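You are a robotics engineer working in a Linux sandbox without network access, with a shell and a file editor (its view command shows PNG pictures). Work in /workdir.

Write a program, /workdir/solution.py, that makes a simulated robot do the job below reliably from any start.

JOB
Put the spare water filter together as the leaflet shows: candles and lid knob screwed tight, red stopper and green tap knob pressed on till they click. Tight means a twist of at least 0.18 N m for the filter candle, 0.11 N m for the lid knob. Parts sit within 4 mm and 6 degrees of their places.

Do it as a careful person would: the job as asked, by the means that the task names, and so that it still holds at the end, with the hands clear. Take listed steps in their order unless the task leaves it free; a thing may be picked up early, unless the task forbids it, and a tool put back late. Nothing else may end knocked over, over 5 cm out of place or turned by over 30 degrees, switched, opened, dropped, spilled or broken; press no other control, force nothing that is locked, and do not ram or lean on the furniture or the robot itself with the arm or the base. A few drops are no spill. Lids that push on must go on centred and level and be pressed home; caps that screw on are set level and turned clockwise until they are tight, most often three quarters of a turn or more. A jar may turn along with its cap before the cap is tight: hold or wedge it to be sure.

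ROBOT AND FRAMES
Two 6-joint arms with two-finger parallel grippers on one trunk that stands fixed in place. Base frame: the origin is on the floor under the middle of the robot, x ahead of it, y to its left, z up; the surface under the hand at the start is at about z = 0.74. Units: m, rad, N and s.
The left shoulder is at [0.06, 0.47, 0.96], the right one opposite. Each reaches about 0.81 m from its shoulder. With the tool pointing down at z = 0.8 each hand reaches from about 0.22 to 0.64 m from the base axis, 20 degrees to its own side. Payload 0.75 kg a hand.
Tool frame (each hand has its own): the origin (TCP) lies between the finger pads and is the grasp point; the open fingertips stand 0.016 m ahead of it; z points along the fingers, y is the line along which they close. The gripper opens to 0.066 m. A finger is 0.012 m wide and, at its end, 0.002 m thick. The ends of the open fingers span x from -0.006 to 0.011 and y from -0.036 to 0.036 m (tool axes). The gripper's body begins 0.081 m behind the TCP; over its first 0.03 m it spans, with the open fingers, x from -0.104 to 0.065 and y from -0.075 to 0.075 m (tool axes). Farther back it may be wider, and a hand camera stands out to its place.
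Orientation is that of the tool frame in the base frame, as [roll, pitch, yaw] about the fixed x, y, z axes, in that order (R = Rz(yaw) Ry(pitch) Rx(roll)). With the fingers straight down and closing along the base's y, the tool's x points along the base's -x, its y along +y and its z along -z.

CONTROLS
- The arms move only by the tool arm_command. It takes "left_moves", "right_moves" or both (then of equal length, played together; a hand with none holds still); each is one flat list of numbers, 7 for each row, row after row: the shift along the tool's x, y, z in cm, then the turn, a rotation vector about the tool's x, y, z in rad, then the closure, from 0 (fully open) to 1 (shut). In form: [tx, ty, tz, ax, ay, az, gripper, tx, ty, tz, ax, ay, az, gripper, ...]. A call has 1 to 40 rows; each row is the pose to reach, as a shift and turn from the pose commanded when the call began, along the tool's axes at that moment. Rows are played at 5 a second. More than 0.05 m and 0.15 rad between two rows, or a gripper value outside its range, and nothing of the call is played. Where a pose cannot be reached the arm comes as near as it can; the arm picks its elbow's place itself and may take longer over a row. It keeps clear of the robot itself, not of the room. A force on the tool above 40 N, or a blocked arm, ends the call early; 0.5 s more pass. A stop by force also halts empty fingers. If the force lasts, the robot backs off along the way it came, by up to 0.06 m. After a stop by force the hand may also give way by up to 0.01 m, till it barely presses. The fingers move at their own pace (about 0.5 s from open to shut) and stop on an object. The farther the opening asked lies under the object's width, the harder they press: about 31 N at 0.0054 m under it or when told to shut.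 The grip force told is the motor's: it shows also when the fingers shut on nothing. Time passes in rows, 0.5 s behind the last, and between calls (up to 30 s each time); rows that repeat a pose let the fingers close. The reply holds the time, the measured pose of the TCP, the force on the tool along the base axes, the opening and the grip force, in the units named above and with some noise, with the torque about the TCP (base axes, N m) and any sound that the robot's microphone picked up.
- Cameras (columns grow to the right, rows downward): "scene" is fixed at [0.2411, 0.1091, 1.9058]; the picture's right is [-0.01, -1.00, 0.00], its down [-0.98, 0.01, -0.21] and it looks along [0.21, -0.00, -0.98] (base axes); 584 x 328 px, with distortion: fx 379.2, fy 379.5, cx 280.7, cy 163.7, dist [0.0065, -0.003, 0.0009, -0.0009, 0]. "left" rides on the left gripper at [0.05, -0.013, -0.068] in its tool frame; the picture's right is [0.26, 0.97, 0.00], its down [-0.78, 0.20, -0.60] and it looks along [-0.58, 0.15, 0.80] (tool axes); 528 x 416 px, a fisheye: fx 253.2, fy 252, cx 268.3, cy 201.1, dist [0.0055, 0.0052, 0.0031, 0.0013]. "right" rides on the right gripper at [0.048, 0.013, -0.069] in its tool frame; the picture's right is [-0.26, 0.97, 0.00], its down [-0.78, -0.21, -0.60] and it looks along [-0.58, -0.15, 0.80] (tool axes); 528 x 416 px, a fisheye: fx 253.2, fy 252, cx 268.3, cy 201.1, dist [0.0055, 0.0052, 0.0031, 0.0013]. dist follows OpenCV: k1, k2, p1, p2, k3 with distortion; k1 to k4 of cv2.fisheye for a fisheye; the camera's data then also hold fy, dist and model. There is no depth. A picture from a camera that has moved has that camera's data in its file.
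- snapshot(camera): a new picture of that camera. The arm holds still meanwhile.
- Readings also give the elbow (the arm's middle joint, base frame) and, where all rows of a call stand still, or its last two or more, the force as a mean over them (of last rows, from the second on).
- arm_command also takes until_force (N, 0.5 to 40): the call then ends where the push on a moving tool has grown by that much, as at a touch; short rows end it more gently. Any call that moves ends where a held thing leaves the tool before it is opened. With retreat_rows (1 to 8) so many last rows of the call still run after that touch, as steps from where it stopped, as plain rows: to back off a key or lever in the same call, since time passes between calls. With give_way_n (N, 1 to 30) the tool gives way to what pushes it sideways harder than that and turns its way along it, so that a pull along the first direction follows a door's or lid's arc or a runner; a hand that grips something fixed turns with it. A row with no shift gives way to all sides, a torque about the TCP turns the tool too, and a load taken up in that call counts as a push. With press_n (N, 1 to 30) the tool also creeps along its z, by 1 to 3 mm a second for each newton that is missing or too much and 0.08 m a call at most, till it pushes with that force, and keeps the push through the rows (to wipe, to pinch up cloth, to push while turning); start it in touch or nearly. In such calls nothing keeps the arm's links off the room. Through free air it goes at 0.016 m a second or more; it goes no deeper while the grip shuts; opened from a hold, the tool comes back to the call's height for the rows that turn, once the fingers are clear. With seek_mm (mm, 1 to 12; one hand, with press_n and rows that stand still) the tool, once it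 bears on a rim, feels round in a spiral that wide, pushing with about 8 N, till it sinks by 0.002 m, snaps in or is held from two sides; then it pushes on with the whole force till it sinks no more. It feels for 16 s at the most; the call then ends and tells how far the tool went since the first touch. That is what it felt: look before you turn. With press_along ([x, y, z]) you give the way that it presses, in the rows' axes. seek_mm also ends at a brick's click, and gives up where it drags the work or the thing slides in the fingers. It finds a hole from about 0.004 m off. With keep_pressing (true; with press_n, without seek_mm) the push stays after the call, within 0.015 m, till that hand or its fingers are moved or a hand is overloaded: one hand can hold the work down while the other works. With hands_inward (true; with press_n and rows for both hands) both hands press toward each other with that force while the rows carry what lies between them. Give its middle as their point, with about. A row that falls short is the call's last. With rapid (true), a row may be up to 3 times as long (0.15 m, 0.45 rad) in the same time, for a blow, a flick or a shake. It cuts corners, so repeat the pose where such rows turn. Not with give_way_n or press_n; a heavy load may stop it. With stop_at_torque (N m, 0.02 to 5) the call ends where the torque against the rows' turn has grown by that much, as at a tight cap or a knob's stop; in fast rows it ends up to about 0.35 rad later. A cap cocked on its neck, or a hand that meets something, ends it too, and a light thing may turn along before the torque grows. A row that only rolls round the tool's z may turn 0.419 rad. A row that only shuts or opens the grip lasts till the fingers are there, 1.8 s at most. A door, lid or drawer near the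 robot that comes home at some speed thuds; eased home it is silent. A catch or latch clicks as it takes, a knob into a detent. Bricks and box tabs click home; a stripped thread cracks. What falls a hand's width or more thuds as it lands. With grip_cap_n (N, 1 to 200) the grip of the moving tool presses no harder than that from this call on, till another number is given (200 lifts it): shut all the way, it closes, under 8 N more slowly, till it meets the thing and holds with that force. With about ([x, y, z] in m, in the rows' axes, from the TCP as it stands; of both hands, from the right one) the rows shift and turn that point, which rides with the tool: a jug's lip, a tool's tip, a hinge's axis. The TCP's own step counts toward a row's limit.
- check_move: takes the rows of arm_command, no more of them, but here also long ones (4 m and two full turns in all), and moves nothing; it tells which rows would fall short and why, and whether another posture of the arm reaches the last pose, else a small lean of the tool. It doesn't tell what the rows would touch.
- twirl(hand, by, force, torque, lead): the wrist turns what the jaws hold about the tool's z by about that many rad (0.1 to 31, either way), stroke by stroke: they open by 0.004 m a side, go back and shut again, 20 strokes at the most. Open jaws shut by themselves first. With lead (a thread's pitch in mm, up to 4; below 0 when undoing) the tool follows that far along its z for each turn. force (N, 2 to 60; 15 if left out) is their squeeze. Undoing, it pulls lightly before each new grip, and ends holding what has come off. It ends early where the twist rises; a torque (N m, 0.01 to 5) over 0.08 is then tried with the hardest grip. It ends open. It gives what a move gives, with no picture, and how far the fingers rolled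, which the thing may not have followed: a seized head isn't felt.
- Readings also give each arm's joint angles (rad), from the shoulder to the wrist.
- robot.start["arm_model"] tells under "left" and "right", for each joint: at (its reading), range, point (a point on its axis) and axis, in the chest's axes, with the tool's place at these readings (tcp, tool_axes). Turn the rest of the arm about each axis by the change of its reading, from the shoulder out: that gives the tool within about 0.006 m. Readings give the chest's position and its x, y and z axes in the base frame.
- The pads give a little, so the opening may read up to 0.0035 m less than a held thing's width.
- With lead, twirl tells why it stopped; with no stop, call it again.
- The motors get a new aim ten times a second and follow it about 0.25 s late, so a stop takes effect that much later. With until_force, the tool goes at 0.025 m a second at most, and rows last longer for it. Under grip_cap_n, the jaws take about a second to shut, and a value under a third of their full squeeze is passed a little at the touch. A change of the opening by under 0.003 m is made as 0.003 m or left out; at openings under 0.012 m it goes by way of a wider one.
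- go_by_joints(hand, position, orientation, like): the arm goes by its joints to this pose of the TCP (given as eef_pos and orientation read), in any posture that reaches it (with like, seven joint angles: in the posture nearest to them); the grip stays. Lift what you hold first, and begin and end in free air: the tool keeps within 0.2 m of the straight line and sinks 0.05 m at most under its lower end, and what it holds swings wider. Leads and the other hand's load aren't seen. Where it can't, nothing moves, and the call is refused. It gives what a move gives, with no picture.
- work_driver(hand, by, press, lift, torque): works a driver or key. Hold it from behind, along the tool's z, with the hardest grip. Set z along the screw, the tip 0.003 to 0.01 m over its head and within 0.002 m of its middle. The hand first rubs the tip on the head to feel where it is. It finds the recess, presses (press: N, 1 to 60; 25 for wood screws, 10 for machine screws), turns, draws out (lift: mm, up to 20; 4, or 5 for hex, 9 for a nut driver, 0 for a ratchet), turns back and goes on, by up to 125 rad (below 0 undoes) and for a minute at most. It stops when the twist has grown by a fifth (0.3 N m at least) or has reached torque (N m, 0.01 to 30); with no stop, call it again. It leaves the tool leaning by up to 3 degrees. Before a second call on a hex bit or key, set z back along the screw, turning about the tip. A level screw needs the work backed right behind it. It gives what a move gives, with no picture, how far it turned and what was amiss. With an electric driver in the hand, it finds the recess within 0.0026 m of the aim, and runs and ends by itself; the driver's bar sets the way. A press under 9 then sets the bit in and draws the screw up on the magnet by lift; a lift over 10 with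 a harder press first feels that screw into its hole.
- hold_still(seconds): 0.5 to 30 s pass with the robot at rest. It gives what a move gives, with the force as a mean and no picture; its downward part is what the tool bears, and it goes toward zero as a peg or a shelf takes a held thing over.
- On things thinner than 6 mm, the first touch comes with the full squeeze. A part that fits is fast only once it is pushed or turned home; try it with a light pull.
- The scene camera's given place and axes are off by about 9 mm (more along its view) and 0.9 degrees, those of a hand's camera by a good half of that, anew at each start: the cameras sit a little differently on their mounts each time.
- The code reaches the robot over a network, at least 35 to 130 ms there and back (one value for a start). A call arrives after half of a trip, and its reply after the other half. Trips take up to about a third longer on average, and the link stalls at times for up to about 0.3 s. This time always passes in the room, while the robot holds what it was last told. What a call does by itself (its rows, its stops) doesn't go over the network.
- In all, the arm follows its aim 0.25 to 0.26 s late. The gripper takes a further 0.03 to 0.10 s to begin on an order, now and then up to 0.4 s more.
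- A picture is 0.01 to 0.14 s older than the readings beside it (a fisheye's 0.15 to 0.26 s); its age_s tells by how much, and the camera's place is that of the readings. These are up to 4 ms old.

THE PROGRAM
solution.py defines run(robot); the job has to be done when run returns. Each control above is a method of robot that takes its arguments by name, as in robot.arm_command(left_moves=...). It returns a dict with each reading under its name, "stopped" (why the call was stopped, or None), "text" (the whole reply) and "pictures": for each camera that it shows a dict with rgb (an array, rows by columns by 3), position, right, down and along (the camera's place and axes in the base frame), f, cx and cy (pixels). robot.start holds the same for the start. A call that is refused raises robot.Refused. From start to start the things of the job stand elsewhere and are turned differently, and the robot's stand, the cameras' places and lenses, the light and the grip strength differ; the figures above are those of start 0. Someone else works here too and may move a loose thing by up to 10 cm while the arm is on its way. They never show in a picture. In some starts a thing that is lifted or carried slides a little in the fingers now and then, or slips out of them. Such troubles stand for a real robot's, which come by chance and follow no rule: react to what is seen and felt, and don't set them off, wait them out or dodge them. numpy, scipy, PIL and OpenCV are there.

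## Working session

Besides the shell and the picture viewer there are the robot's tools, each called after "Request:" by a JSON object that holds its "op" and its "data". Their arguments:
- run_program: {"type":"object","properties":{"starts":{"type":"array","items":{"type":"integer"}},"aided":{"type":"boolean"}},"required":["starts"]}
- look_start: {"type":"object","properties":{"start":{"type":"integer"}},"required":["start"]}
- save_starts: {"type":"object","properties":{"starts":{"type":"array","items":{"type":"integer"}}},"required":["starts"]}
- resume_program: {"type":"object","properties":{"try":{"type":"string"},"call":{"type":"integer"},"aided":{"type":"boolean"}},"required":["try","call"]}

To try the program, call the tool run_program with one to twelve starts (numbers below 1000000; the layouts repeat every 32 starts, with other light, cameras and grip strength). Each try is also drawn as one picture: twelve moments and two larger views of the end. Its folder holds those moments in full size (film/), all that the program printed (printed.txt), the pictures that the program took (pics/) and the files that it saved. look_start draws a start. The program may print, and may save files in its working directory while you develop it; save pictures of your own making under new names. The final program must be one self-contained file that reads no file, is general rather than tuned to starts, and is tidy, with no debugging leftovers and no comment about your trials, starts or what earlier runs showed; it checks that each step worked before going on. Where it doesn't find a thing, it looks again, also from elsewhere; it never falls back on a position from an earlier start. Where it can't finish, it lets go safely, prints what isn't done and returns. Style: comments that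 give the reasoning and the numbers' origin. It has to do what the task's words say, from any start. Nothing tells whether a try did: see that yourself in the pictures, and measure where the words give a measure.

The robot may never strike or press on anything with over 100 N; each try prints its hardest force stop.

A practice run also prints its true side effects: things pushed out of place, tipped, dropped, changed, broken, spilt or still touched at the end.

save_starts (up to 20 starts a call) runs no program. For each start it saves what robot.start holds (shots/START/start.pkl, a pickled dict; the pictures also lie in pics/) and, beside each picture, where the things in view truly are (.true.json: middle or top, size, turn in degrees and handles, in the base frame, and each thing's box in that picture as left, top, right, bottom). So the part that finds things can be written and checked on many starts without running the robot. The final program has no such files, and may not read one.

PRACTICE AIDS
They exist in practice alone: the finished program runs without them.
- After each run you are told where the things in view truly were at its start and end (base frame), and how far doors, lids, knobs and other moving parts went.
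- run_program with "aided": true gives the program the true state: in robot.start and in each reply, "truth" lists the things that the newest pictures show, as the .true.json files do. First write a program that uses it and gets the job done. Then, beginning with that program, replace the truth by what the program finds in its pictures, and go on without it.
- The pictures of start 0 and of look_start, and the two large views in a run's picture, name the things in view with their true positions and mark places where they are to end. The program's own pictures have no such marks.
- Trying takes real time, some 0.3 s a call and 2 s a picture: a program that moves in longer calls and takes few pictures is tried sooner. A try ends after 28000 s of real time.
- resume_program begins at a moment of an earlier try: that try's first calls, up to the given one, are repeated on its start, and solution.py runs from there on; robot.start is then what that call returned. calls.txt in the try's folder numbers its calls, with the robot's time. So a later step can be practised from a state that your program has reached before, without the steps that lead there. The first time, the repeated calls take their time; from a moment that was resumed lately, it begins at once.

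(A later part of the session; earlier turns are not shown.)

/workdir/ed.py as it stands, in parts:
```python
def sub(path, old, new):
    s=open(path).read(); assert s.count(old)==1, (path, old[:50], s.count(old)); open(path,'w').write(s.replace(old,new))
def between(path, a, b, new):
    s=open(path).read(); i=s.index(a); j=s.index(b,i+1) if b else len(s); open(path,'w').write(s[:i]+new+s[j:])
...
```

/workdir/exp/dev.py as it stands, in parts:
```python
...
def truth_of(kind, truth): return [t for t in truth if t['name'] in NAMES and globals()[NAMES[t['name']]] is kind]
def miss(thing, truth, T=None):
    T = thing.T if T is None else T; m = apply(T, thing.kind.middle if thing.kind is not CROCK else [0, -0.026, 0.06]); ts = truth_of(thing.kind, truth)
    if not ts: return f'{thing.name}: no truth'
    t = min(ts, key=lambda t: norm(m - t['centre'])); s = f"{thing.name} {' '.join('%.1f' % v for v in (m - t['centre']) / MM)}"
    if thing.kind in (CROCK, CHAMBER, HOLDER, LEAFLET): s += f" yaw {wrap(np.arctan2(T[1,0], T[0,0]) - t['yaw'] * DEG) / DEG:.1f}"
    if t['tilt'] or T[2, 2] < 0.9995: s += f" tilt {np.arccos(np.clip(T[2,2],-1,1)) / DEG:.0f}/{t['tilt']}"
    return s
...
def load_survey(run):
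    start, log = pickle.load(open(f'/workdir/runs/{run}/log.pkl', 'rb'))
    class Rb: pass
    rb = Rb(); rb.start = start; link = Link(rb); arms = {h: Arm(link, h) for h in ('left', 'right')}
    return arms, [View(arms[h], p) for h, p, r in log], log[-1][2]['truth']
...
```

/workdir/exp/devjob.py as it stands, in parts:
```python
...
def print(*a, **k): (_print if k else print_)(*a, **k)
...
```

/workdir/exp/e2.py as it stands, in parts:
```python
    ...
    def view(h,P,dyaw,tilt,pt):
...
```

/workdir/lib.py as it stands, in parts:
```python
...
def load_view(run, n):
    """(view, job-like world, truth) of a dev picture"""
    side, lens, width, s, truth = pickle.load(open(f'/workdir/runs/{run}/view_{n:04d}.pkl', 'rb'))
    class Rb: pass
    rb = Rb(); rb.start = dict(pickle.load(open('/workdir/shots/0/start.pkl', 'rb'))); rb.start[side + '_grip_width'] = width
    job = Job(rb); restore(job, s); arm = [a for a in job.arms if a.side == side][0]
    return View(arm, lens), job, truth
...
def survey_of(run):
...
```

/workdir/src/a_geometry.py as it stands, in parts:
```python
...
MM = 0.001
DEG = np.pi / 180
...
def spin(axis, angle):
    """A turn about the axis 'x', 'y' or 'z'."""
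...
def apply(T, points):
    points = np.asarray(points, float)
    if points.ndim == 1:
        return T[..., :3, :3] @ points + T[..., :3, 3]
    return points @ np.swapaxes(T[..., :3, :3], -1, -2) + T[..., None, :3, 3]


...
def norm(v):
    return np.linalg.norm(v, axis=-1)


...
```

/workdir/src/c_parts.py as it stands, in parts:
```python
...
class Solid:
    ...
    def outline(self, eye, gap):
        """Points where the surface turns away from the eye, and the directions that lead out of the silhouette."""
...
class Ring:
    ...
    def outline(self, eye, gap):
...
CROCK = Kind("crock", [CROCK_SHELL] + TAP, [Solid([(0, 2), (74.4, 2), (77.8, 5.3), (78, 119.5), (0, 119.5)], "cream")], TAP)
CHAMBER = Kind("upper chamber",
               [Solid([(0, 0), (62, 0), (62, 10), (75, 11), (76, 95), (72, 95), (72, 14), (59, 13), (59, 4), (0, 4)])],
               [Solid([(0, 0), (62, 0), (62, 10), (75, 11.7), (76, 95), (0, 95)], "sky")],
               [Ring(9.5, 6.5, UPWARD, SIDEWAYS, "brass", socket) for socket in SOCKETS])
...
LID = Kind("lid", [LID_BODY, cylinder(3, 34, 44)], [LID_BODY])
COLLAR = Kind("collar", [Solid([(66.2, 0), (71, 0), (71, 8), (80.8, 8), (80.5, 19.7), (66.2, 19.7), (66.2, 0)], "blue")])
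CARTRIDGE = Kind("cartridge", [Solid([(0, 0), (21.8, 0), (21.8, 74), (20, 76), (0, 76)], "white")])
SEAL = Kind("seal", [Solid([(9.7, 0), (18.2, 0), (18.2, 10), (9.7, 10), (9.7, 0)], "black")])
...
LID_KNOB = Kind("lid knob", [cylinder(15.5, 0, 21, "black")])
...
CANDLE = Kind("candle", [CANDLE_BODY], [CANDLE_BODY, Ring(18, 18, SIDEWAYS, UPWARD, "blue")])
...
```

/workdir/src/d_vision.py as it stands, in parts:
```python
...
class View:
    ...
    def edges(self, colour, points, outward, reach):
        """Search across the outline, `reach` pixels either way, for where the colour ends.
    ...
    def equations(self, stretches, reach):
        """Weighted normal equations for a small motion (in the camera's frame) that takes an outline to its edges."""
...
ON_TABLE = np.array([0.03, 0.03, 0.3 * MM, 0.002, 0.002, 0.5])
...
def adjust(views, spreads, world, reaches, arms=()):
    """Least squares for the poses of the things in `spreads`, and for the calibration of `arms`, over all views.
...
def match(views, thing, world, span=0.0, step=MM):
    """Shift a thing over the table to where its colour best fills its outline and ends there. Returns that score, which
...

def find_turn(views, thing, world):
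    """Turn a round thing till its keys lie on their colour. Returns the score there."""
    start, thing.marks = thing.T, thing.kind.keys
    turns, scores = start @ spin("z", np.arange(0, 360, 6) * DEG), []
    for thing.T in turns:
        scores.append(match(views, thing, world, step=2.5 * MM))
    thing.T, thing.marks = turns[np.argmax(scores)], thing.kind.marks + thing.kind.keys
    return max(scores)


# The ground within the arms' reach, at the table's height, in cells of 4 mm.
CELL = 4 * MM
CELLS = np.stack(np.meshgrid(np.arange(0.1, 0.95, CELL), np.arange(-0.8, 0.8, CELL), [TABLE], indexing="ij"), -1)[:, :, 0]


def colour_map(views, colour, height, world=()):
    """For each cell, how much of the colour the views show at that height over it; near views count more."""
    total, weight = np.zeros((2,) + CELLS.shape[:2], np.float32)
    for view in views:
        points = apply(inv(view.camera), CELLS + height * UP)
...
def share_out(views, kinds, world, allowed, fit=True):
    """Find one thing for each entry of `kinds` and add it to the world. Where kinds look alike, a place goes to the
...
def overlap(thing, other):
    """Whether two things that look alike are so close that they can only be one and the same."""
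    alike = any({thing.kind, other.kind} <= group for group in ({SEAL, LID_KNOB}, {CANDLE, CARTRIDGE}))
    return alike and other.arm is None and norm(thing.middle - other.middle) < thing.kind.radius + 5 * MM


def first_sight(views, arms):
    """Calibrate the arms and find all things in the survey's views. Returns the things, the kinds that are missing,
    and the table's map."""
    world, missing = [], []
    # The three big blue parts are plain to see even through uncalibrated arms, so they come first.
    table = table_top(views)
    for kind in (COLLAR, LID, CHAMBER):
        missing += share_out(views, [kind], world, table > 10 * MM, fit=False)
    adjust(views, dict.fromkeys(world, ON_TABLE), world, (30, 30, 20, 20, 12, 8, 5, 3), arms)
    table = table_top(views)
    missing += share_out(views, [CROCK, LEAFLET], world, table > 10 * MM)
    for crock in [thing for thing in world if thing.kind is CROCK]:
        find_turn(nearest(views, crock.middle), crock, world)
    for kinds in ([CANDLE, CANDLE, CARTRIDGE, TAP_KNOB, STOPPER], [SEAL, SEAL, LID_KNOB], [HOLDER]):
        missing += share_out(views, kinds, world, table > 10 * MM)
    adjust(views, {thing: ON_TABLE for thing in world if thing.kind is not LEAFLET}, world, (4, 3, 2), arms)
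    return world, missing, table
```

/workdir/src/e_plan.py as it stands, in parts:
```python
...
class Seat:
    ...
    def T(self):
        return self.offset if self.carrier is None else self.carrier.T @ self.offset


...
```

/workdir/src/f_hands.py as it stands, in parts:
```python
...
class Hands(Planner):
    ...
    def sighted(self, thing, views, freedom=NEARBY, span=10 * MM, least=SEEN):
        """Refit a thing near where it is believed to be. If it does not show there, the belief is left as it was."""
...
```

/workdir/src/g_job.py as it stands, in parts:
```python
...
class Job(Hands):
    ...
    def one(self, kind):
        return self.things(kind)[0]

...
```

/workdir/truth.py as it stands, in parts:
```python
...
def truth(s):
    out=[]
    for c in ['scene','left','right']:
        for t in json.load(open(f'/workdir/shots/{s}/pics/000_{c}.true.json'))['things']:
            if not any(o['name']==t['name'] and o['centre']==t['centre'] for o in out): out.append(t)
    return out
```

```bash
cd /workdir && cat src/g_job.py exp/devjob.py exp/full.py mk.sh ed.py lg.sh
```

```text
# ----------------------------------------------------------------------------
# The job
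# ----------------------------------------------------------------------------

class Job(Hands):
    site = None

    def one(self, kind):
        return self.things(kind)[0]

    def loose(self, kind):
        """The thing of this kind that is to be fitted next: the nearest to the right arm, as that clears the way."""
        return min((thing for thing in self.things(kind) if not thing.fitted),
                   key=lambda thing: norm(thing.middle - SHOULDER["right"]))

    def carry_out(self, move, seat=None):
        """Make a move; one that leads to `seat` ends with the thing in the hand. The seat's carrier is looked at first,
        and by the same arm, so that this arm's errors cancel."""
        target = move.target
        if target.carrier:
            self.confirm(target.carrier, self.views_of(target.T[:3, 3] + 0.015 * UP, 2, 0.13, [move.arm]))
        self.take(move)
        if target is not seat:
            self.set_down(move.arm, target)

    def insert(self, thing, seat, depth, proud=0.0):
        """Bring a thing to its seat and feel it in (see feel_in). Returns the arm that still holds it, and the seat."""
        for _ in range(8):
            self.carry_out(self.next_move(thing, seat), seat)
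            if thing.arm:
                seat = self.hover(thing.arm, seat, depth)
                self.feel_in(thing.arm, seat, depth, proud)
                return thing.arm, seat
        raise Mishap(f"the {thing.name} cannot be brought to its place")

    def misfit(self, thing, seat):
        """The pose of a thing in its seat's frame, from two looks at it and its carrier."""
        views = self.views_of(apply(thing.T, thing.kind.height * UP), 2)
        self.sighted(seat.carrier, views, JUST_SEEN, span=0)
        self.confirm(thing, views, ASKEW)
        return inv(seat.T) @ thing.T

    def lay_on(self, thing, seat, depth):
        """Fit a part that only rests on its carrier. Caught on the rim, one side of it would stay 8 mm high or more,
        which is 3 degrees of tilt."""
        self.let_go(*self.insert(thing, seat, depth))
        error = self.misfit(thing, seat)
        if norm(error[:2, 3]) > 3.5 * MM or error[2, 3] > 3.5 * MM or angle_between(error[:3, 2], UP) > 2 * DEG:
            raise Mishap(f"the {thing.name} sits askew")
        thing.fitted = True

    def snap_on(self, thing, seat, depth, proud, most):
        arm, seat = self.insert(thing, seat, depth, proud)
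        self.press(arm, most)
        self.let_go(arm, seat)
        thing.fitted = thing.fast = True

    def screw_on(self, thing, seat, depth, thread, tight):
        arm, seat = self.insert(thing, seat, depth, thread)
        thing.sunk = self.screw(arm, tight)
        self.let_go(arm, seat)
        thing.fitted = thing.fast = True

    # The steps

    def place_crock(self):
        """The crock stands too far out for a hand to point down over it, and is too heavy to lift: it is drawn nearer.
        While its rim is free, this also brings it back if somebody has moved it."""
        crock = self.one(CROCK)
        if crock.marks is CROCK.marks:
            self.orient(crock)
        if self.site is None:
            self.site = self.choose_site(crock)
        for _ in range(20):
            if norm((crock.T[:3, 3] - self.site)[:2]) < (0.025 if crock.fitted else 0.012):
                crock.fitted = True
                return
            hindrances = self.in_the_way(crock, self.site)
            if hindrances:
                thing, takers, allowed = hindrances[0]
                self.carry_out(self.next_move(thing, takers=takers, keep_clear=allowed))
            else:
                self.drag(crock)
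        raise Mishap("the crock does not come to the building site")

    def drag(self, crock):
        move, leg = self.drag_leg(crock, self.site)
        arm = move.arm
        self.grasp(move)
        start, sag, held = arm.tool, arm.sag, inv(arm.tool) @ crock.T
        for share in np.r_[np.linspace(0, 1, int(norm(leg) / 0.04) + 2)[1:], 1]:
            if arm.glide(shift(*leg * share) @ start, 0.01):
                break
        arm.sag = sag  # what was learnt meanwhile holds the crock's drag
        arm.relax()
        crock.T = upright(shift(z=TABLE - (arm.tool @ held)[2, 3]) @ arm.tool @ held)
        self.back_off(arm)
        self.orient(crock)

    def fit_tap_knob(self):
        self.place_crock()
        # It clicks at about 16 N; from 22 N on, a push on the tap tips the crock.
        self.snap_on(self.loose(TAP_KNOB), Seat(self.one(CROCK), PEG), 7 * MM, 1 * MM, most=20)

    def fit_cartridge(self):
        self.place_crock()
        cartridge = self.loose(CARTRIDGE)
        self.let_go(*self.insert(cartridge, Seat(self.one(CROCK), shift(z=0.022)), 13 * MM))
        cartridge.fitted = True

    def fit_collar(self):
        self.place_crock()
        collar = self.loose(COLLAR)
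        self.lay_on(collar, Seat(self.one(CROCK), shift(z=0.112)), 8 * MM)
        collar.offset = shift(*collar.offset[:3, 3])  # it is round, so it can hand the crock's turn on to the chamber

    def fit_chamber(self):
        chamber = self.loose(CHAMBER)
        if chamber.marks is CHAMBER.marks:
            self.orient(chamber)
        self.lay_on(chamber, Seat(self.one(COLLAR), shift(z=0.0097), keyed=True), 10 * MM)

    def fit_stopper(self):
        # It clicks at about 21 N.
        self.snap_on(self.loose(STOPPER), Seat(self.one(CHAMBER), STOPPER_HOLE @ shift(z=0.0038)), 6 * MM, 2 * MM, most=28)

    def fit_seal(self, socket):
        seal = self.loose(SEAL)
        arm, seat = self.insert(seal, Seat(self.one(CHAMBER), socket @ shift(z=0.003)), 5.5 * MM, 2.5 * MM)
        self.let_go(arm, seat)
        seal.fitted = True

    def fit_candle(self, socket):
        self.screw_on(self.loose(CANDLE), Seat(self.one(CHAMBER), socket @ shift(z=0.004)), 13 * MM, 5.5 * MM, 0.18 + 0.05)

    def fit_lid(self):
        self.lay_on(self.loose(LID), Seat(self.one(CHAMBER), shift(z=0.087)), 8 * MM)

    def fit_lid_knob(self):
        self.screw_on(self.loose(LID_KNOB), Seat(self.one(LID), shift(z=0.034)), 14 * MM, 10 * MM, 0.11 + 0.05)

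    def steps(self):
        """The leaflet's steps, in its order."""
        return [("find the parts", self.survey), ("place the crock", self.place_crock),
                ("press the tap knob on", self.fit_tap_knob), ("put the cartridge in", self.fit_cartridge),
                ("put the collar on", self.fit_collar), ("put the upper chamber on", self.fit_chamber),
                ("press the stopper in", self.fit_stopper),
                ("put the first seal on", lambda: self.fit_seal(SOCKETS[0])),
                ("put the second seal on", lambda: self.fit_seal(SOCKETS[1])),
                ("screw the first candle in", lambda: self.fit_candle(SOCKETS[0])),
                ("screw the second candle in", lambda: self.fit_candle(SOCKETS[1])),
                ("put the lid on", self.fit_lid), ("screw the lid knob on", self.fit_lid_knob),
                ("take the hands away", lambda: [self.park(arm) for arm in self.arms])]

    def persist(self, step):
        """Do a step; after a mishap, free the hands and begin it anew."""
        for attempt in range(6):
            try:
                if attempt:
                    self.free_hands()
                return step()
            except Mishap as mishap:
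                print(f"{mishap}; trying again")
        raise Trouble("it went wrong too often")


# ---- dev wrapper: logging and checkpoints
import os, time, traceback
KINDS = {k.name: k for k in (CROCK, CHAMBER, LID, COLLAR, CARTRIDGE, SEAL, TAP_KNOB, LID_KNOB, STOPPER, CANDLE, HOLDER, LEAFLET)}
ALL_HOLDS = [h for k in HOLDS for h in [HOLDS[k]] + PINCHES.get(k, [])]
def state_of(job):
    W = job.world
    return dict(arms=[{k: v for k, v in a.__dict__.items() if k not in ('link', 'held')} for a in job.arms], calls=CALLS[0],
                things=[(t.name, {k: v for k, v in t.__dict__.items() if k not in ('kind', 'arm', 'marks', 'carrier', 'hold')}, t.arm and t.arm.side, len(t.marks) > len(t.kind.marks),
                         t.carrier and W.index(t.carrier), t.hold and ALL_HOLDS.index(t.hold)) for t in W],
                rest={k: v for k, v in job.__dict__.items() if k in ('table', 'site')})
def restore(job, s):
    for a, d in zip(job.arms, s['arms']): a.__dict__.update(d); a.held = None
    job.world = []; job.__dict__.update(s['rest'])
    for n, d, side, keyed, carrier, hold in s['things']:
        t = Thing(KINDS[n], np.eye(4)); t.__dict__.update(d); job.world.append(t); t.hold = None if hold is None else ALL_HOLDS[hold]
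        if keyed: t.marks = t.kind.marks + t.kind.keys
        if side: t.arm = [a for a in job.arms if a.side == side][0]; t.arm.held = t
    for t, e in zip(job.world, s['things']): t.carrier = None if e[4] is None else job.world[e[4]]
# ---- end of shared part
LOG = open('log.txt', 'w'); CALLS = [0]; T0 = time.time(); SPENT = [0.0]
def log(*a): print(f'[{CALLS[0]}]', *a, file=LOG, flush=True)
def print_(*a): log('MISHAP', *a)
_print = print
def print(*a, **k): (_print if k else print_)(*a, **k)
_call = Link.call; LAST = {}
def call(self, control, **k):
    t = time.time(); r = _call(self, control, **k); CALLS[0] += 1; SPENT[0] += time.time() - t
    if r.get('stopped') or 'heard' in r['text']: log('   >>', control, {a: b for a, b in k.items() if 'moves' not in a}, re.sub('; the commanded pose.*|the force on the tool changed by as much as was asked', '', extra(r)))
    if 'truth' in r:
        now = {}
        for e in r['truth']: now.setdefault(e['name'], []).append(np.array(e['centre']))
        hands = np.array([r.get(s + '_eef_pos', self.reply[s + '_eef_pos']) for s in ('left', 'right')])
        for n, ps in now.items():
            if n in LAST and len(LAST[n]) == len(ps):
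                for p in ps:
                    o = min(LAST[n], key=lambda o: norm(o - p))
                    if norm(o - p) > 0.008 and norm(hands - p).min() > 0.13 and LAST.get('#' + n) == CALLS[0] - 1: log('   MOVED', n, o, p, 'hands', norm(hands - p).round(2))
            LAST[n] = ps; LAST['#' + n] = CALLS[0]
    return r
Link.call = call
def checkpoint(job, name):
    pickle.dump(state_of(job), open(f'ck_{name}.pkl', 'wb')); log('CHECKPOINT', name, f't={job.link.reply["time"]:.0f} real={time.time() - T0:.0f} in calls={SPENT[0]:.0f} cpu={time.process_time():.0f}')
def resume(job, path):
    s = pickle.load(open('/workdir/runs/' + path, 'rb')); restore(job, s); CALLS[0] = s['calls']
def where(job, thing):
    T = thing.T if thing.arm is None else thing.arm.tool @ thing.T
    return miss(thing, job.link.reply['truth'], T) if 'truth' in job.link.reply else thing.name
_look = Hands.look
def look(self, arm):
    v = _look(self, arm)
    pickle.dump((arm.side, v.lens, arm.width, state_of(self), self.link.reply.get('truth')), open(f'view_{CALLS[0]:04d}.pkl', 'wb')); v.n = CALLS[0]
    return v
Hands.look = look
_sighted = Hands.sighted
def sighted(self, thing, views, *a, **k):
    before = thing.T; r = _sighted(self, thing, views, *a, **k); d = inv(before) @ thing.T
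    log(f'  saw {"held " if thing.arm else ""}{where(self, thing)} score {thing.score:.2f} n {thing.in_sight:.0f} moved {norm(thing.middle - apply(before, thing.kind.middle)) / MM:.1f}/{norm(untwist(d)[3:]) / DEG:.1f}')
    return r
Hands.sighted = sighted
def traced(name, show=lambda self, r, *a, **k: ''):
    f = getattr(Job, name)
    def g(self, *a, **k):
        r = f(self, *a, **k); log(f' {name} {show(self, r, *a, **k)}'); return r
    setattr(Job, name, g)
def rel(job, thing, carrier):
    """true place of thing's middle in the carrier's true frame, mm"""
    if 'truth' not in job.link.reply: return ''
    tt = job.link.reply['truth']; T = thing.T if thing.arm is None else thing.arm.tool @ thing.T; m = apply(T, thing.kind.middle)
    a = truth_of(thing.kind, tt); c = truth_of(carrier.kind, tt)
    if not a or not c: return 'no truth'
    a = min(a, key=lambda t: norm(m - t['centre'])); C = from_truth(c[0]).T
    return f"{thing.name} in {carrier.name}: {' '.join('%.1f' % v for v in apply(inv(C), a['centre']) / MM)} tilt {a['tilt']} yaw {a['yaw']:.0f}/{c[0]['yaw']:.0f}"
def stack(job):
    tt = job.link.reply.get('truth', []); c = truth_of(CROCK, tt)
    if not c: return 'no crock in truth'
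    C = from_truth(c[0]).T; C[2, 3] = TABLE
    return f"STACK {(C[:2, 3] / MM).round(0)} {c[0]['yaw']} t{c[0]['tilt']} " + ' '.join(f"| {t['name'].split()[-1]} {' '.join('%.0f' % v for v in apply(inv(C), t['centre']) / MM)}" + (f" y{wrap((t['yaw'] - c[0]['yaw']) * DEG) / DEG:.0f}" if 'chamber' in t['name'] else '') + (f" t{t['tilt']}" if t['tilt'] else '')
        for t in tt if t['name'] in NAMES and t is not c[0] and norm((t['centre'] - C[:3, 3])[:2]) < 0.125 and t['centre'][2] > 0.775)
traced('next_move', lambda s, m, *a, **k: f'{m.thing.name} {m.arm.side} {"" if m.hold is HOLDS[m.thing.kind] else "pinch "}lean {lean_of(m.tool) / DEG:.0f} cost {m.cost:.1f} from {m.thing.middle[:2].round(3)} -> {m.target.carrier and m.target.carrier.name} {m.target.T[:3, 3].round(3)}')
traced('grasp', lambda s, r, m: f'{m.thing.name} width {m.arm.width / MM:.1f} tool miss {((m.arm.tool[:3, 3] - m.tool[:3, 3]) / MM).round(1)}')
SEAT = [None]
_hover = Job.hover
def hover(self, arm, seat, depth):
    SEAT[0] = seat; return _hover(self, arm, seat, depth)
Job.hover = hover
traced('lower', lambda s, r, arm, *a, **k: f'{r / MM:.1f} F {arm.load:.0f}' + (f' held {where(s, arm.held)} | {rel(s, arm.held, SEAT[0].carrier) if SEAT[0] and SEAT[0].carrier else ""}' if arm.held else ''))
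_let_go = Job.let_go
def let_go(self, arm, seat):
    t = arm.held; _let_go(self, arm, seat); log(' let_go', where(self, t), rel(self, t, seat.carrier) if seat.carrier else '')
Job.let_go = let_go
traced('press', lambda s, r, arm, most: f'F {arm.load:.0f}')
traced('drag_leg', lambda s, r, *a: f'{r[0].arm.side} {r[1]}')
traced('misfit', lambda s, e, t, seat: f'{t.name} {(e[:3, 3] / MM).round(1)} tilt {angle_between(e[:3, 2], UP) / DEG:.1f} yaw {np.arctan2(e[1, 0], e[0, 0]) / DEG:.1f} | {rel(s, t, seat.carrier)}')
traced('find_again', lambda s, r, t: where(s, t))
traced('screw', lambda s, r, *a: f'{r}')
_turning = Job.turning
def turning(self, arm, centre, angles, *a, **k):
    part = arm.tool @ arm.held.T
    log(f'    turn q5 {arm.q[5]:.2f} twist {arm.twist:.3f} T {arm.reading("torque")[2]:.2f} F {np.round(arm.reading("wrist_force")).astype(int)} off {((part[:3, 3] - centre) / MM).round(1)} w {arm.width / MM:.1f} | {rel(self, arm.held, SEAT[0].carrier)}')
    return _turning(self, arm, centre, angles, *a, **k)
Job.turning = turning
def begin(robot):
    """A job, resumed from the checkpoint of /workdir/exp/resume.txt (lines: run/ck) whose time fits, else fresh."""
    job = Job(robot); job.stage = 0
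    if robot.start['time'] > 1:
        S = [(p, pickle.load(open('/workdir/runs/' + p, 'rb'))) for p in open('/workdir/exp/resume.txt').read().split()]
        p = min(S, key=lambda e: sum(abs(d['aim'] - a.q).sum() for d, a in zip(e[1]['arms'], job.arms)))[0]
        resume(job, p); log('resumed', p); job.stage = int(p.split('ck_')[1][:-4]) + 1
    return job
def whole(robot, last=99):
    job = begin(robot)
    try:
        for k, (name, step) in list(enumerate(job.steps()))[job.stage:last + 1]:
            log('STEP', name); job.persist(step); log(stack(job)); checkpoint(job, k)
        log('DONE')
    except Exception: log('FAILED', traceback.format_exc())
    return job
def run(robot): whole(robot)
#!/bin/bash
# mk.sh exp/eN.py : dev build ; mk.sh : final build
cd /workdir; if [ -n "$1" ]; then cat src/*.py exp/dev.py exp/devjob.py "$1" > solution.py; else cat src/*.py > solution.py; fi; python3 -m py_compile solution.py
def sub(path, old, new):
    s=open(path).read(); assert s.count(old)==1, (path, old[:50], s.count(old)); open(path,'w').write(s.replace(old,new))
def between(path, a, b, new):
    s=open(path).read(); i=s.index(a); j=s.index(b,i+1) if b else len(s); open(path,'w').write(s[:i]+new+s[j:])
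A,B,C,D,P,H,J=['/workdir/src/'+n+'.py' for n in ('a_geometry','b_arm','c_parts','d_vision','e_plan','f_hands','g_job')]
#!/bin/bash
# lg.sh RUN [tail lines]
for d in /workdir/runs/$1*; do echo "== $(basename $d)"; grep -v '^  *\^\|^    \|File "/.*in g$' $d/log.txt | tail -n ${2:-40} | cut -c1-${3:-220}; done
```

```bash
cd /workdir; cat exp/dev.py; cat lib.py; cat exp/s1.py; cat exp/show.py
```

```text
# ---- development helpers
import pickle
np.set_printoptions(precision=4, suppress=True, linewidth=170)
CAL = {8: {'right': ([0.3, 0, 0.3, -1.5, 2.1, -0.1], [8.5, 0.8, 1.5, -2.2, -0.2, 1.5]), 'left': ([0.9, -0.1, 0.2, -3.2, -1.3, 1.9], [-1.9, -1.8, 0.6, 1.2, 3.7, -3.6])}}
def set_cal(arm, s):
    o, b = CAL[s][arm.side]; arm.offsets = np.radians(o); arm.base = shift(*arm.shoulder) @ twist(np.array(b) * MM) @ shift(*-arm.shoulder)
def down(p, yaw=0., tilt=0.): return shift(*p) @ spin('z', yaw) @ spin('y', np.pi - tilt)
def tr(link, name): return [t for t in link.reply['truth'] if t['name'] == name]
def brief(link, name): return [(t['centre'], t['yaw'], t['tilt']) for t in tr(link, name)]
def extra(reply):
    return ' | '.join(l for l in reply['text'].split('\n') if not re.match(r'(left_|right_|chest|time|truth|right joints|left joints)', l))[:400]
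NAMES = {'water filter leaflet': 'LEAFLET', 'filter crock': 'CROCK', 'upper chamber': 'CHAMBER', 'filter lid': 'LID', 'filter collar': 'COLLAR', 'mineral cartridge': 'CARTRIDGE', 'candle seal': 'SEAL', 'tap knob': 'TAP_KNOB', 'lid knob': 'LID_KNOB', 'blanking stopper': 'STOPPER', 'filter candle': 'CANDLE', 'candle holder': 'HOLDER'}
def truth_of(kind, truth): return [t for t in truth if t['name'] in NAMES and globals()[NAMES[t['name']]] is kind]
def miss(thing, truth, T=None):
    T = thing.T if T is None else T; m = apply(T, thing.kind.middle if thing.kind is not CROCK else [0, -0.026, 0.06]); ts = truth_of(thing.kind, truth)
    if not ts: return f'{thing.name}: no truth'
    t = min(ts, key=lambda t: norm(m - t['centre'])); s = f"{thing.name} {' '.join('%.1f' % v for v in (m - t['centre']) / MM)}"
    if thing.kind in (CROCK, CHAMBER, HOLDER, LEAFLET): s += f" yaw {wrap(np.arctan2(T[1,0], T[0,0]) - t['yaw'] * DEG) / DEG:.1f}"
    if t['tilt'] or T[2, 2] < 0.9995: s += f" tilt {np.arccos(np.clip(T[2,2],-1,1)) / DEG:.0f}/{t['tilt']}"
    return s
def draw(view, world, S=2, reach=3):
    im = cv2.resize(view.lens['rgb'], None, fx=S, fy=S, interpolation=cv2.INTER_CUBIC)
    for st in [view.outline(t, world) for t in world if t.arm in (None, view.arm)] + [view.finger_outline()]:
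        for colour, P, N in st:
            off, _, sight, found = view.edges(colour, P, N, reach)
            for p, s, f in zip(view.project(P), sight, found & (abs(off) < 2)):
                if s: cv2.circle(im, tuple(np.round((p * S + (S - 1) / 2) * 8).astype(int)), 7, (0, 255, 0) if f else (255, 0, 255), -1, cv2.LINE_AA, 3)
    return im[::-1, ::-1]
def sheet(ims, cols, out='/workdir/v/a.png', f=1):
    while len(ims) % cols: ims = ims + [ims[0] * 0]
    W = np.vstack([np.hstack(ims[i:i + cols]) for i in range(0, len(ims), cols)])
    if f != 1: W = cv2.resize(W, None, fx=f, fy=f, interpolation=cv2.INTER_AREA)
    cv2.imwrite(out, W[..., ::-1])
def load_survey(run):
    start, log = pickle.load(open(f'/workdir/runs/{run}/log.pkl', 'rb'))
    class Rb: pass
    rb = Rb(); rb.start = start; link = Link(rb); arms = {h: Arm(link, h) for h in ('left', 'right')}
    return arms, [View(arms[h], p) for h, p, r in log], log[-1][2]['truth']
def load_old(run, arms=None):
    L = pickle.load(open(f'/workdir/runs/{run}/log.pkl', 'rb'))
    class Rb: pass
    rb = Rb(); rb.start = L[0][1]; link = Link(rb); arms = arms or {h: Arm(link, h) for h in ('left', 'right')}; views = []; r = rb.start
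    for e in L:
        if e[0] != 'snap': r = e[-1]
        elif e[1] in arms and r[e[1] + '_grip_width'] > 0.064:
            v = View(arms[e[1]], e[2]['pictures'][e[1]])
            if v.q[4] < 1.95: views.append(v)
    return arms, views, r['truth']
def rectify(view, T, half, res=0.25, gamma=1., tick=10, lines=()):
    a = np.arange(-half[0], half[0], res) + res / 2; b = -(np.arange(-half[1], half[1], res) + res / 2)
    P = np.stack(np.meshgrid(a, b, [0]), -1)[:, :, 0] * MM
    im = (255 * (sample(view.lens['rgb'], view.project(apply(inv(view.camera) @ T, P))) / 255.) ** gamma).astype(np.uint8).copy()
    px = lambda x, y: (int(round((x + half[0]) / res)), int(round((half[1] - y) / res)))
    for x in range(-int(half[0]) // tick * tick, int(half[0]) + 1, tick):
        for y in range(-int(half[1]) // tick * tick, int(half[1]) + 1, tick): cv2.circle(im, px(x, y), 3 if x == y == 0 else 1, (255, 255, 0), -1)
    for l in lines: cv2.polylines(im, [np.array([px(*p) for p in l])], False, (0, 255, 0), 1)
    return im
def from_truth(t):
    k = globals()[NAMES[t['name']]]; T = shift(t['centre'][0], t['centre'][1], t['foot_top_z'][0]) @ spin('z', t['yaw'] * DEG)
    return Thing(k, T @ shift(y=0.026) if k is CROCK else T)
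import glob
exec(''.join(open(f).read() for f in sorted(glob.glob('/workdir/src/*.py'))+['/workdir/exp/dev.py']))
import os
def load_view(run, n):
    """(view, job-like world, truth) of a dev picture"""
    side, lens, width, s, truth = pickle.load(open(f'/workdir/runs/{run}/view_{n:04d}.pkl', 'rb'))
    class Rb: pass
    rb = Rb(); rb.start = dict(pickle.load(open('/workdir/shots/0/start.pkl', 'rb'))); rb.start[side + '_grip_width'] = width
    job = Job(rb); restore(job, s); arm = [a for a in job.arms if a.side == side][0]
    return View(arm, lens), job, truth
_d = open('/workdir/exp/devjob.py').read()
KINDS = {k.name: k for k in (CROCK, CHAMBER, LID, COLLAR, CARTRIDGE, SEAL, TAP_KNOB, LID_KNOB, STOPPER, CANDLE, HOLDER, LEAFLET)}
exec(_d[_d.index('ALL_HOLDS ='):_d.index('# ---- end of shared')])
def load_ck(path):
    class Rb: pass
    rb = Rb(); rb.start = dict(pickle.load(open('/workdir/shots/0/start.pkl', 'rb'))); job = Job(rb); restore(job, pickle.load(open('/workdir/runs/' + path, 'rb')))
    return job
def survey_of(run):
    fs = sorted(glob.glob(f'/workdir/runs/{run}/view_*.pkl'))[:18]
    class Rb: pass
    rb = Rb(); rb.start = dict(pickle.load(open('/workdir/shots/0/start.pkl', 'rb'))); job = Job(rb); views = []; truth = {}
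    for f in fs:
        side, lens, width, s, tt = pickle.load(open(f, 'rb'))
        views.append(View([a for a in job.arms if a.side == side][0], lens))
    from truth import truth as T_
    return job, views, T_(int(run.split('start')[1]) % 32)
import sys,time
exec(open('/workdir/lib.py').read())
job,views,tt=survey_of(sys.argv[1])
table=table_top(views); world=[]
for kind in (COLLAR,LID,CHAMBER):
    print(kind.name,[(round(s,2),t.middle[:2].round(3).tolist()) for s,t in search(views,kind,world,table>.01,fit=False)], truth_of(kind,tt)[0]['centre'])
    share_out(views,[kind],world,table>.01,fit=False)
sheet([cv2.resize(v.lens['rgb'],None,fx=.55,fy=.55)[::-1,::-1] for v in views[9:]],5)
import sys
exec(open('/workdir/lib.py').read())
# show.py run:n[:crop] ... ; draws the belief *after* the look (taken from the next view's state when 'a' is given)
ims=[]
for a in sys.argv[2:]:
    run,n=a.split(':')[:2]; v,job,tt=load_view(run,int(n))
    im=draw(v,job.world,2)
    if sys.argv[1]=='c': im=im[100:580,270:750]
    elif sys.argv[1]=='r': im=cv2.resize(v.lens['rgb'],None,fx=2,fy=2,interpolation=cv2.INTER_CUBIC)[::-1,::-1][100:580,270:750]
    elif sys.argv[1]=='f': im=cv2.resize(im,None,fx=.55,fy=.55,interpolation=cv2.INTER_AREA)
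    ims.append(np.ascontiguousarray(im))
sheet(ims,min(3,len(ims)))
```

```bash
cd /workdir && ls runs | tr '\n' ' '; cat exp/s2.py; cat truth.py; python3 -c "
from truth import truth
for t in truth(0): print(t)"
```

```text
003_start3 004_start8 005_start8 006_start27 006_start4 006_start8 007_start8 008_start8 009_start8 010_start0 010_start10 010_start13 010_start17 010_start24 010_start29 010_start3 010_start6 010_start7 010_start8 011_start13 011_start3 012_start13 012_start3 013_start13 013_start3 014_start13 015_start13 016_start13 017_start0 017_start10 017_start13 017_start3 018_start11 018_start12 018_start3 018_start6 019_start3 020_start3 021_start3 022_start14 022_start29 022_start3 022_start8 exec(open('/workdir/lib.py').read())
ns=[int(f[-8:-4]) for f in sorted(glob.glob('runs/022_start14/view_01[56]*'))][:2]
L=[load_view('022_start14',n) for n in ns]; job=L[1][1]; views=[]
for v,j,t in L:
    v.arm=[a for a in job.arms if a.side==v.arm.side][0]; views.append(v)
c=job.one(CROCK); job.sighted(c,views,ON_TABLE,.03); start=c.T; c.marks=CROCK.keys; out=[]
for a in range(-180,180,6):
    c.T=start@spin('z',a*DEG); s=match(views,c,job.world,step=2.5*MM); out.append((a,round(s,2),int(c.in_sight)))
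print(out); c.T=start; c.marks=CROCK.marks+CROCK.keys
sheet([draw(v,job.world,1.2) for v in views],2)
import json,glob
def truth(s):
    out=[]
    for c in ['scene','left','right']:
        for t in json.load(open(f'/workdir/shots/{s}/pics/000_{c}.true.json'))['things']:
            if not any(o['name']==t['name'] and o['centre']==t['centre'] for o in out): out.append(t)
    return out
{'name': 'filter crock', 'centre': [0.597, 0.117, 0.8], 'size': [0.156, 0.208, 0.12], 'yaw': -90.0, 'tilt': 0, 'foot_top_z': [0.74, 0.86], 'box': [253, 83, 307, 160]}
{'name': 'mineral cartridge', 'centre': [0.413, 0.462, 0.778], 'size': [0.044, 0.044, 0.076], 'yaw': 112.0, 'tilt': 0, 'foot_top_z': [0.74, 0.816], 'box': [153, 177, 176, 196]}
{'name': 'filter collar', 'centre': [0.632, 0.316, 0.75], 'size': [0.162, 0.162, 0.02], 'yaw': -88.0, 'tilt': 0, 'foot_top_z': [0.74, 0.76], 'box': [191, 93, 243, 141]}
{'name': 'upper chamber', 'centre': [0.69, -0.237, 0.787], 'size': [0.152, 0.152, 0.095], 'yaw': -61.0, 'tilt': 0, 'foot_top_z': [0.74, 0.835], 'box': [368, 65, 425, 122]}
{'name': 'filter lid', 'centre': [0.421, 0.325, 0.762], 'size': [0.154, 0.154, 0.044], 'yaw': -175.0, 'tilt': 0, 'foot_top_z': [0.74, 0.784], 'box': [200, 161, 238, 211]}
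{'name': 'candle seal', 'centre': [0.508, -0.194, 0.745], 'size': [0.036, 0.036, 0.01], 'yaw': 174.0, 'tilt': 0, 'foot_top_z': [0.74, 0.75], 'box': [375, 149, 388, 161]}
{'name': 'candle seal', 'centre': [0.376, 0.101, 0.745], 'size': [0.036, 0.036, 0.01], 'yaw': 76.0, 'tilt': 0, 'foot_top_z': [0.74, 0.75], 'box': [281, 193, 292, 206]}
{'name': 'tap knob', 'centre': [0.345, -0.156, 0.75], 'size': [0.024, 0.024, 0.02], 'yaw': 84.0, 'tilt': 0, 'foot_top_z': [0.74, 0.76], 'box': [368, 206, 378, 212]}
{'name': 'blanking stopper', 'centre': [0.491, -0.162, 0.749], 'size': [0.022, 0.022, 0.041], 'yaw': 126.0, 'tilt': 97, 'foot_top_z': [0.733, 0.765], 'box': [371, 160, 378, 167]}
{'name': 'lid knob', 'centre': [0.629, 0.495, 0.751], 'size': [0.032, 0.032, 0.022], 'yaw': -26.0, 'tilt': 0, 'foot_top_z': [0.74, 0.762], 'box': [155, 114, 167, 126]}
{'name': 'filter candle', 'centre': [0.424, -0.395, 0.757], 'size': [0.036, 0.036, 0.082], 'yaw': -135.0, 'tilt': 92, 'foot_top_z': [0.732, 0.782], 'box': [439, 170, 464, 192]}
{'name': 'filter candle', 'centre': [0.391, -0.034, 0.757], 'size': [0.036, 0.036, 0.082], 'yaw': 24.0, 'tilt': 91, 'foot_top_z': [0.735, 0.779], 'box': [318, 185, 344, 202]}
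{'name': 'candle holder', 'centre': [0.42, -0.235, 0.748], 'size': [0.18, 0.056, 0.016], 'yaw': -90.0, 'tilt': 0, 'foot_top_z': [0.74, 0.756], 'box': [387, 174, 429, 193]}
```

View /workdir/start0/pics/000_scene.png

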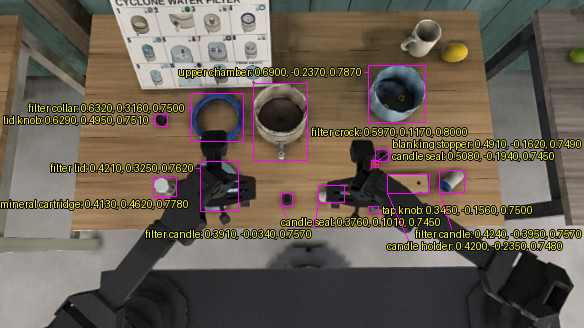

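```bash
cd /workdir && cat > exp/s3.py <<'E'
import sys,time
exec(open('/workdir/lib.py').read())
for run in sys.argv[1:]:
    t0=time.time()
    if run.startswith('010'):
        arms,views,tt=load_survey(run)
        from truth import truth as T_
        tt=T_(int(run.split('start')[1])%32)
    else:
        job,views,tt=survey_of(run); arms=job.arms
    world,missing,table=first_sight(views,arms)
    bad=[]; worst=0
    for t in world:
        m=apply(t.T,t.kind.middle if t.kind is not CROCK else [0,-.026,.06]); ts=truth_of(t.kind,tt)
        if not ts: continue
        e=min(norm(m-u['centre']) for u in ts); worst=max(worst,e if e<.004 else 0)
        if e>.004: bad.append(miss(t,tt))
    print(run,f'{time.time()-t0:.0f}s worst {worst/MM:.1f}',[k.name for k in missing],bad, miss([t for t in world if t.kind is CROCK][0],tt),flush=True)
E
python3 exp/s1.py 022_start29; (python3 exp/s3.py 010_start{0,3,6,7,8,10,13} & python3 exp/s3.py 010_start{17,24,29} 022_start{14,29,3,8}; wait)
```

```text
collar [(np.float64(0.48), [0.553, 0.124]), (np.float64(0.45), [0.556, 0.12]), (np.float64(0.29), [0.548, 0.101]), (np.float64(0.15), [0.56, 0.143]), (np.float64(0.04), [0.312, -0.172])] [0.555, 0.105, 0.75]
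lid [(np.float64(0.64), [0.364, 0.16]), (np.float64(0.2), [0.684, -0.375]), (np.float64(0.19), [0.682, -0.39]), (np.float64(0.16), [0.769, -0.345]), (np.float64(0.13), [0.885, -0.379])] [0.367, 0.157, 0.762]
upper chamber [(np.float64(0.39), [0.36, 0.164]), (np.float64(0.24), [0.679, -0.347]), (np.float64(0.23), [0.7, -0.356]), (np.float64(0.11), [0.862, -0.378]), (np.float64(0.09), [0.98, 0.442])] [0.648, -0.353, 0.787]Traceback (most recent call last):
  File "/workdir/exp/s3.py", line 11, in <module>
    world,missing,table=first_sight(views,arms)
                        ~~~~~~~~~~~^^^^^^^^^^^^
  File "<string>", line 1022, in first_sight
  File "<string>", line 832, in adjust
AttributeError: 'str' object has no attribute 'offsets'
Traceback (most recent call last):
  File "/workdir/exp/s3.py", line 11, in <module>
    world,missing,table=first_sight(views,arms)
                        ~~~~~~~~~~~^^^^^^^^^^^^
  File "<string>", line 1022, in first_sight
  File "<string>", line 832, in adjust
AttributeError: 'str' object has no attribute 'offsets'
```

```bash
cd /workdir && cat > /tmp/e.py <<'E'
from ed import *
between(D,'def find_turn','# The ground within','''def find_turn(views, thing, world):
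    """Turn a round thing till its keys lie on their colour. A white tap over a grey floor shows little by colour, so
    the present turn is tried too, and the turn is kept that puts most of the keys' outline on edges."""
    kind, scores, tries = thing.kind, [], []
    turns, thing.marks = thing.T @ spin("z", np.arange(0, 360, 6) * DEG), kind.keys
    for thing.T in turns:
        scores.append(match(views, thing, world, step=2.5 * MM) * thing.in_sight)
    summits = [k for k in np.argsort(scores)[::-1] if scores[k] >= max(scores[k - 1], scores[(k + 1) % len(scores)])]
    for thing.T in turns[summits[:3] + [0]]:
        thing.marks = kind.marks + kind.keys
        adjust(views, {thing: ON_TABLE}, world, (8, 5, 3, 2))
        thing.marks = kind.keys
        in_sight, on_edge = sum(view.equations(view.outline(thing, world), 2)[2] for view in views)
        tries.append((on_edge + (match(views, thing, world) - 0.5) * in_sight, thing.T))
    thing.T, thing.marks = max(tries, key=lambda pair: pair[0])[1], kind.marks + kind.keys
    return tries


''')
sub(D,"({SEAL, LID_KNOB}, {CANDLE, CARTRIDGE}))","({SEAL, LID_KNOB}, {CANDLE, CARTRIDGE}, {COLLAR, LID, CHAMBER}))")
sub(D,'''    for kind in (COLLAR, LID, CHAMBER):
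        missing += share_out(views, [kind], world, table > 10 * MM, fit=False)
    adjust(views, dict.fromkeys(world, ON_TABLE), world, (30, 30, 20, 20, 12, 8, 5, 3), arms)
''','''    for kinds in ([COLLAR, LID], [CHAMBER]):
        missing += share_out(views, kinds, world, table > 10 * MM, fit=False)
        adjust(views, dict.fromkeys(world, ON_TABLE), world, (30, 30, 20, 20, 12, 8, 5, 3), arms)
''')
sub('/workdir/exp/s3.py',"arms,views,tt=load_survey(run)\n","arms,views,tt=load_survey(run); arms=list(arms.values())\n")
E
PYTHONPATH=. python3 /tmp/e.py; cat > exp/s2.py <<'E'
exec(open('/workdir/lib.py').read())
ns=[int(f[-8:-4]) for f in sorted(glob.glob('runs/022_start14/view_01[56]*'))][:2]
L=[load_view('022_start14',n) for n in ns]; job=L[1][1]; views=[]
for v,j,t in L:
    v.arm=[a for a in job.arms if a.side==v.arm.side][0]; views.append(v)
c=job.one(CROCK); job.sighted(c,views,ON_TABLE,.03); start=c.T
print([(round(s,1),round(np.arctan2(T[1,0],T[0,0])/DEG)) for s,T in find_turn(views,c,job.world)], miss(c,L[1][2]))
E
python3 exp/s2.py; (python3 exp/s3.py 010_start{0,3,6,7,8,10,13} & python3 exp/s3.py 010_start{17,24,29} 022_start{14,29,3,8}; wait); python3 -c "
from truth import truth
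print([[t['yaw'] for t in truth(s) if t['name']=='filter crock'] for s in range(32)])"
```

```text
[(np.float64(33.0), -77), (np.float64(-26.3), -59), (np.float64(7.9), 14), (np.float64(33.0), -77)] crock 1.7 -1.6 -0.6 yaw -0.3
010_start17 21s worst 0.0 [] ['lid 10.1 -3.7 -0.2', 'collar 10.7 -6.0 -0.0', 'upper chamber 5.8 -6.5 0.5 yaw 4.6', 'crock 8.2 -6.6 -0.3 yaw -0.6', 'stopper 2.2 -7.0 0.4 tilt 97/97', 'tap knob 5.6 -8.0 -0.9', 'cartridge 10.8 -2.5 0.1', 'candle 3.7 -6.7 0.4 tilt 92/91', 'candle 3.0 -7.1 0.3 tilt 92/92', 'lid knob 13.5 -4.7 -0.6', 'seal 5.8 -8.4 0.1', 'seal 2.9 -5.9 0.1', 'holder 4.0 -5.5 0.0 yaw -0.5'] crock 8.2 -6.6 -0.3 yaw -0.6
010_start0 22s worst 3.5 [] ['lid -1.8 5.3 -0.3', 'collar -1.1 6.2 -0.0', 'upper chamber 2.7 5.0 0.6 yaw 61.2', 'crock 0.8 5.5 -0.5 yaw 1.0', 'stopper 1.8 3.7 0.3 tilt 97/97', 'cartridge -2.5 5.4 0.2', 'candle 0.1 4.1 0.1 tilt 92/91', 'lid knob -1.9 6.9 -0.5', 'seal -0.4 4.6 -0.4', 'seal 2.1 3.5 -0.0'] crock 0.8 5.5 -0.5 yaw 1.0
010_start24 22s worst 3.8 [] ['upper chamber -3.2 -3.7 0.7 yaw 165.8', 'tap knob -3.5 -3.0 -0.8', 'candle -3.7 -3.9 0.4 tilt 92/91', 'stopper -3.8 -3.7 0.2 tilt 97/97', 'seal -3.9 -2.2 -0.2', 'seal -4.4 -3.5 0.1', 'holder -4.3 -2.9 -0.2 yaw -0.2'] crock -3.0 -1.8 -0.2 yaw 0.2
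010_start3 22s worst 3.5 [] ['lid knob -1.3 4.0 -0.6', 'seal 4.8 0.9 0.2', 'seal 3.1 3.0 0.0'] crock 1.1 1.8 0.0 yaw -0.1
[[-90.0], [-89.0], [-92.0], [86.0], [-96.0], [-91.0], [-86.0], [-88.0], [-94.0], [-88.0], [83.0], [-84.0], [0.0], [-96.0], [-77.0], [-90.0], [-88.0], [-70.0], [-90.0], [104.0], [-60.0], [-96.0], [-107.0], [-92.0], [-80.0], [90.0], [-107.0], [-87.0], [-91.0], [179.0], [89.0], [85.0]]Traceback (most recent call last):
  File "/workdir/exp/s3.py", line 6, in <module>
    arms,views,tt=load_survey(run); arms=list(arms.values())
                  ~~~~~~~~~~~^^^^^
  File "<string>", line 2045, in load_survey
FileNotFoundError: [Errno 2] No such file or directory: '/workdir/runs/010_start29/log.pkl'
Traceback (most recent call last):
  File "/workdir/exp/s3.py", line 6, in <module>
    arms,views,tt=load_survey(run); arms=list(arms.values())
                  ~~~~~~~~~~~^^^^^
  File "<string>", line 2045, in load_survey
FileNotFoundError: [Errno 2] No such file or directory: '/workdir/runs/010_start6/log.pkl'
```

```bash
cd /workdir && sed -i 's/    return tries\n//' src/d_vision.py && python3 - <<'E'
from ed import *
sub(D,"    return tries\n","")
between('/workdir/exp/s3.py',"    bad=[]; worst=0",None,'''    R=[]
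    for t in world:
        m=apply(t.T,t.kind.middle if t.kind is not CROCK else [0,-.026,.06]); ts=truth_of(t.kind,tt)
        if ts: R.append((t,m,min((np.array(u['centre']) for u in ts),key=lambda c:norm(m-c))))
    d=np.array([m-c for t,m,c in R]); c=np.array([c for t,m,c in R]); c0=c-c.mean(0); d-=np.median(d,0)
    w=np.clip((c0[:,0]*d[:,1]-c0[:,1]*d[:,0]).sum()/(c0[:,:2]**2).sum(),-.02,.02); d-=w*np.c_[-c0[:,1],c0[:,0],0*c0[:,0]]; e=norm(d-np.median(d,0))/MM
    print(run,f'{time.time()-t0:.0f}s median {np.median(e):.1f}',[k.name for k in missing],[(r[0].name,round(x,1)) for r,x in zip(R,e) if x>2.5], miss([t for t in world if t.kind is CROCK][0],tt).split('yaw')[1],flush=True)
''')
E
(python3 exp/s3.py 010_start{0,3,7,8,10,13} & python3 exp/s3.py 010_start{17,24} 022_start{14,29,3,8}; wait)
```

```text
010_start0 23s median 1.2 [] [('candle', np.float64(3.0))]  1.0
010_start17 23s median 0.9 [] []  -0.6
010_start24 21s median 1.0 [] []  0.2
010_start3 22s median 0.7 [] []  -0.1
022_start14 22s median 1.1 [] []  0.5
010_start7 23s median 0.8 [] [('stopper', np.float64(6.5))]  0.5
022_start29 22s median 1.1 [] []  0.6
010_start8 22s median 1.0 [] []  -0.4
010_start10 21s median 1.2 [] []  0.0
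022_start3 22s median 0.7 [] []  0.0
010_start13 22s median 0.8 [] []  -0.5
022_start8 22s median 1.0 [] []  -0.4
```

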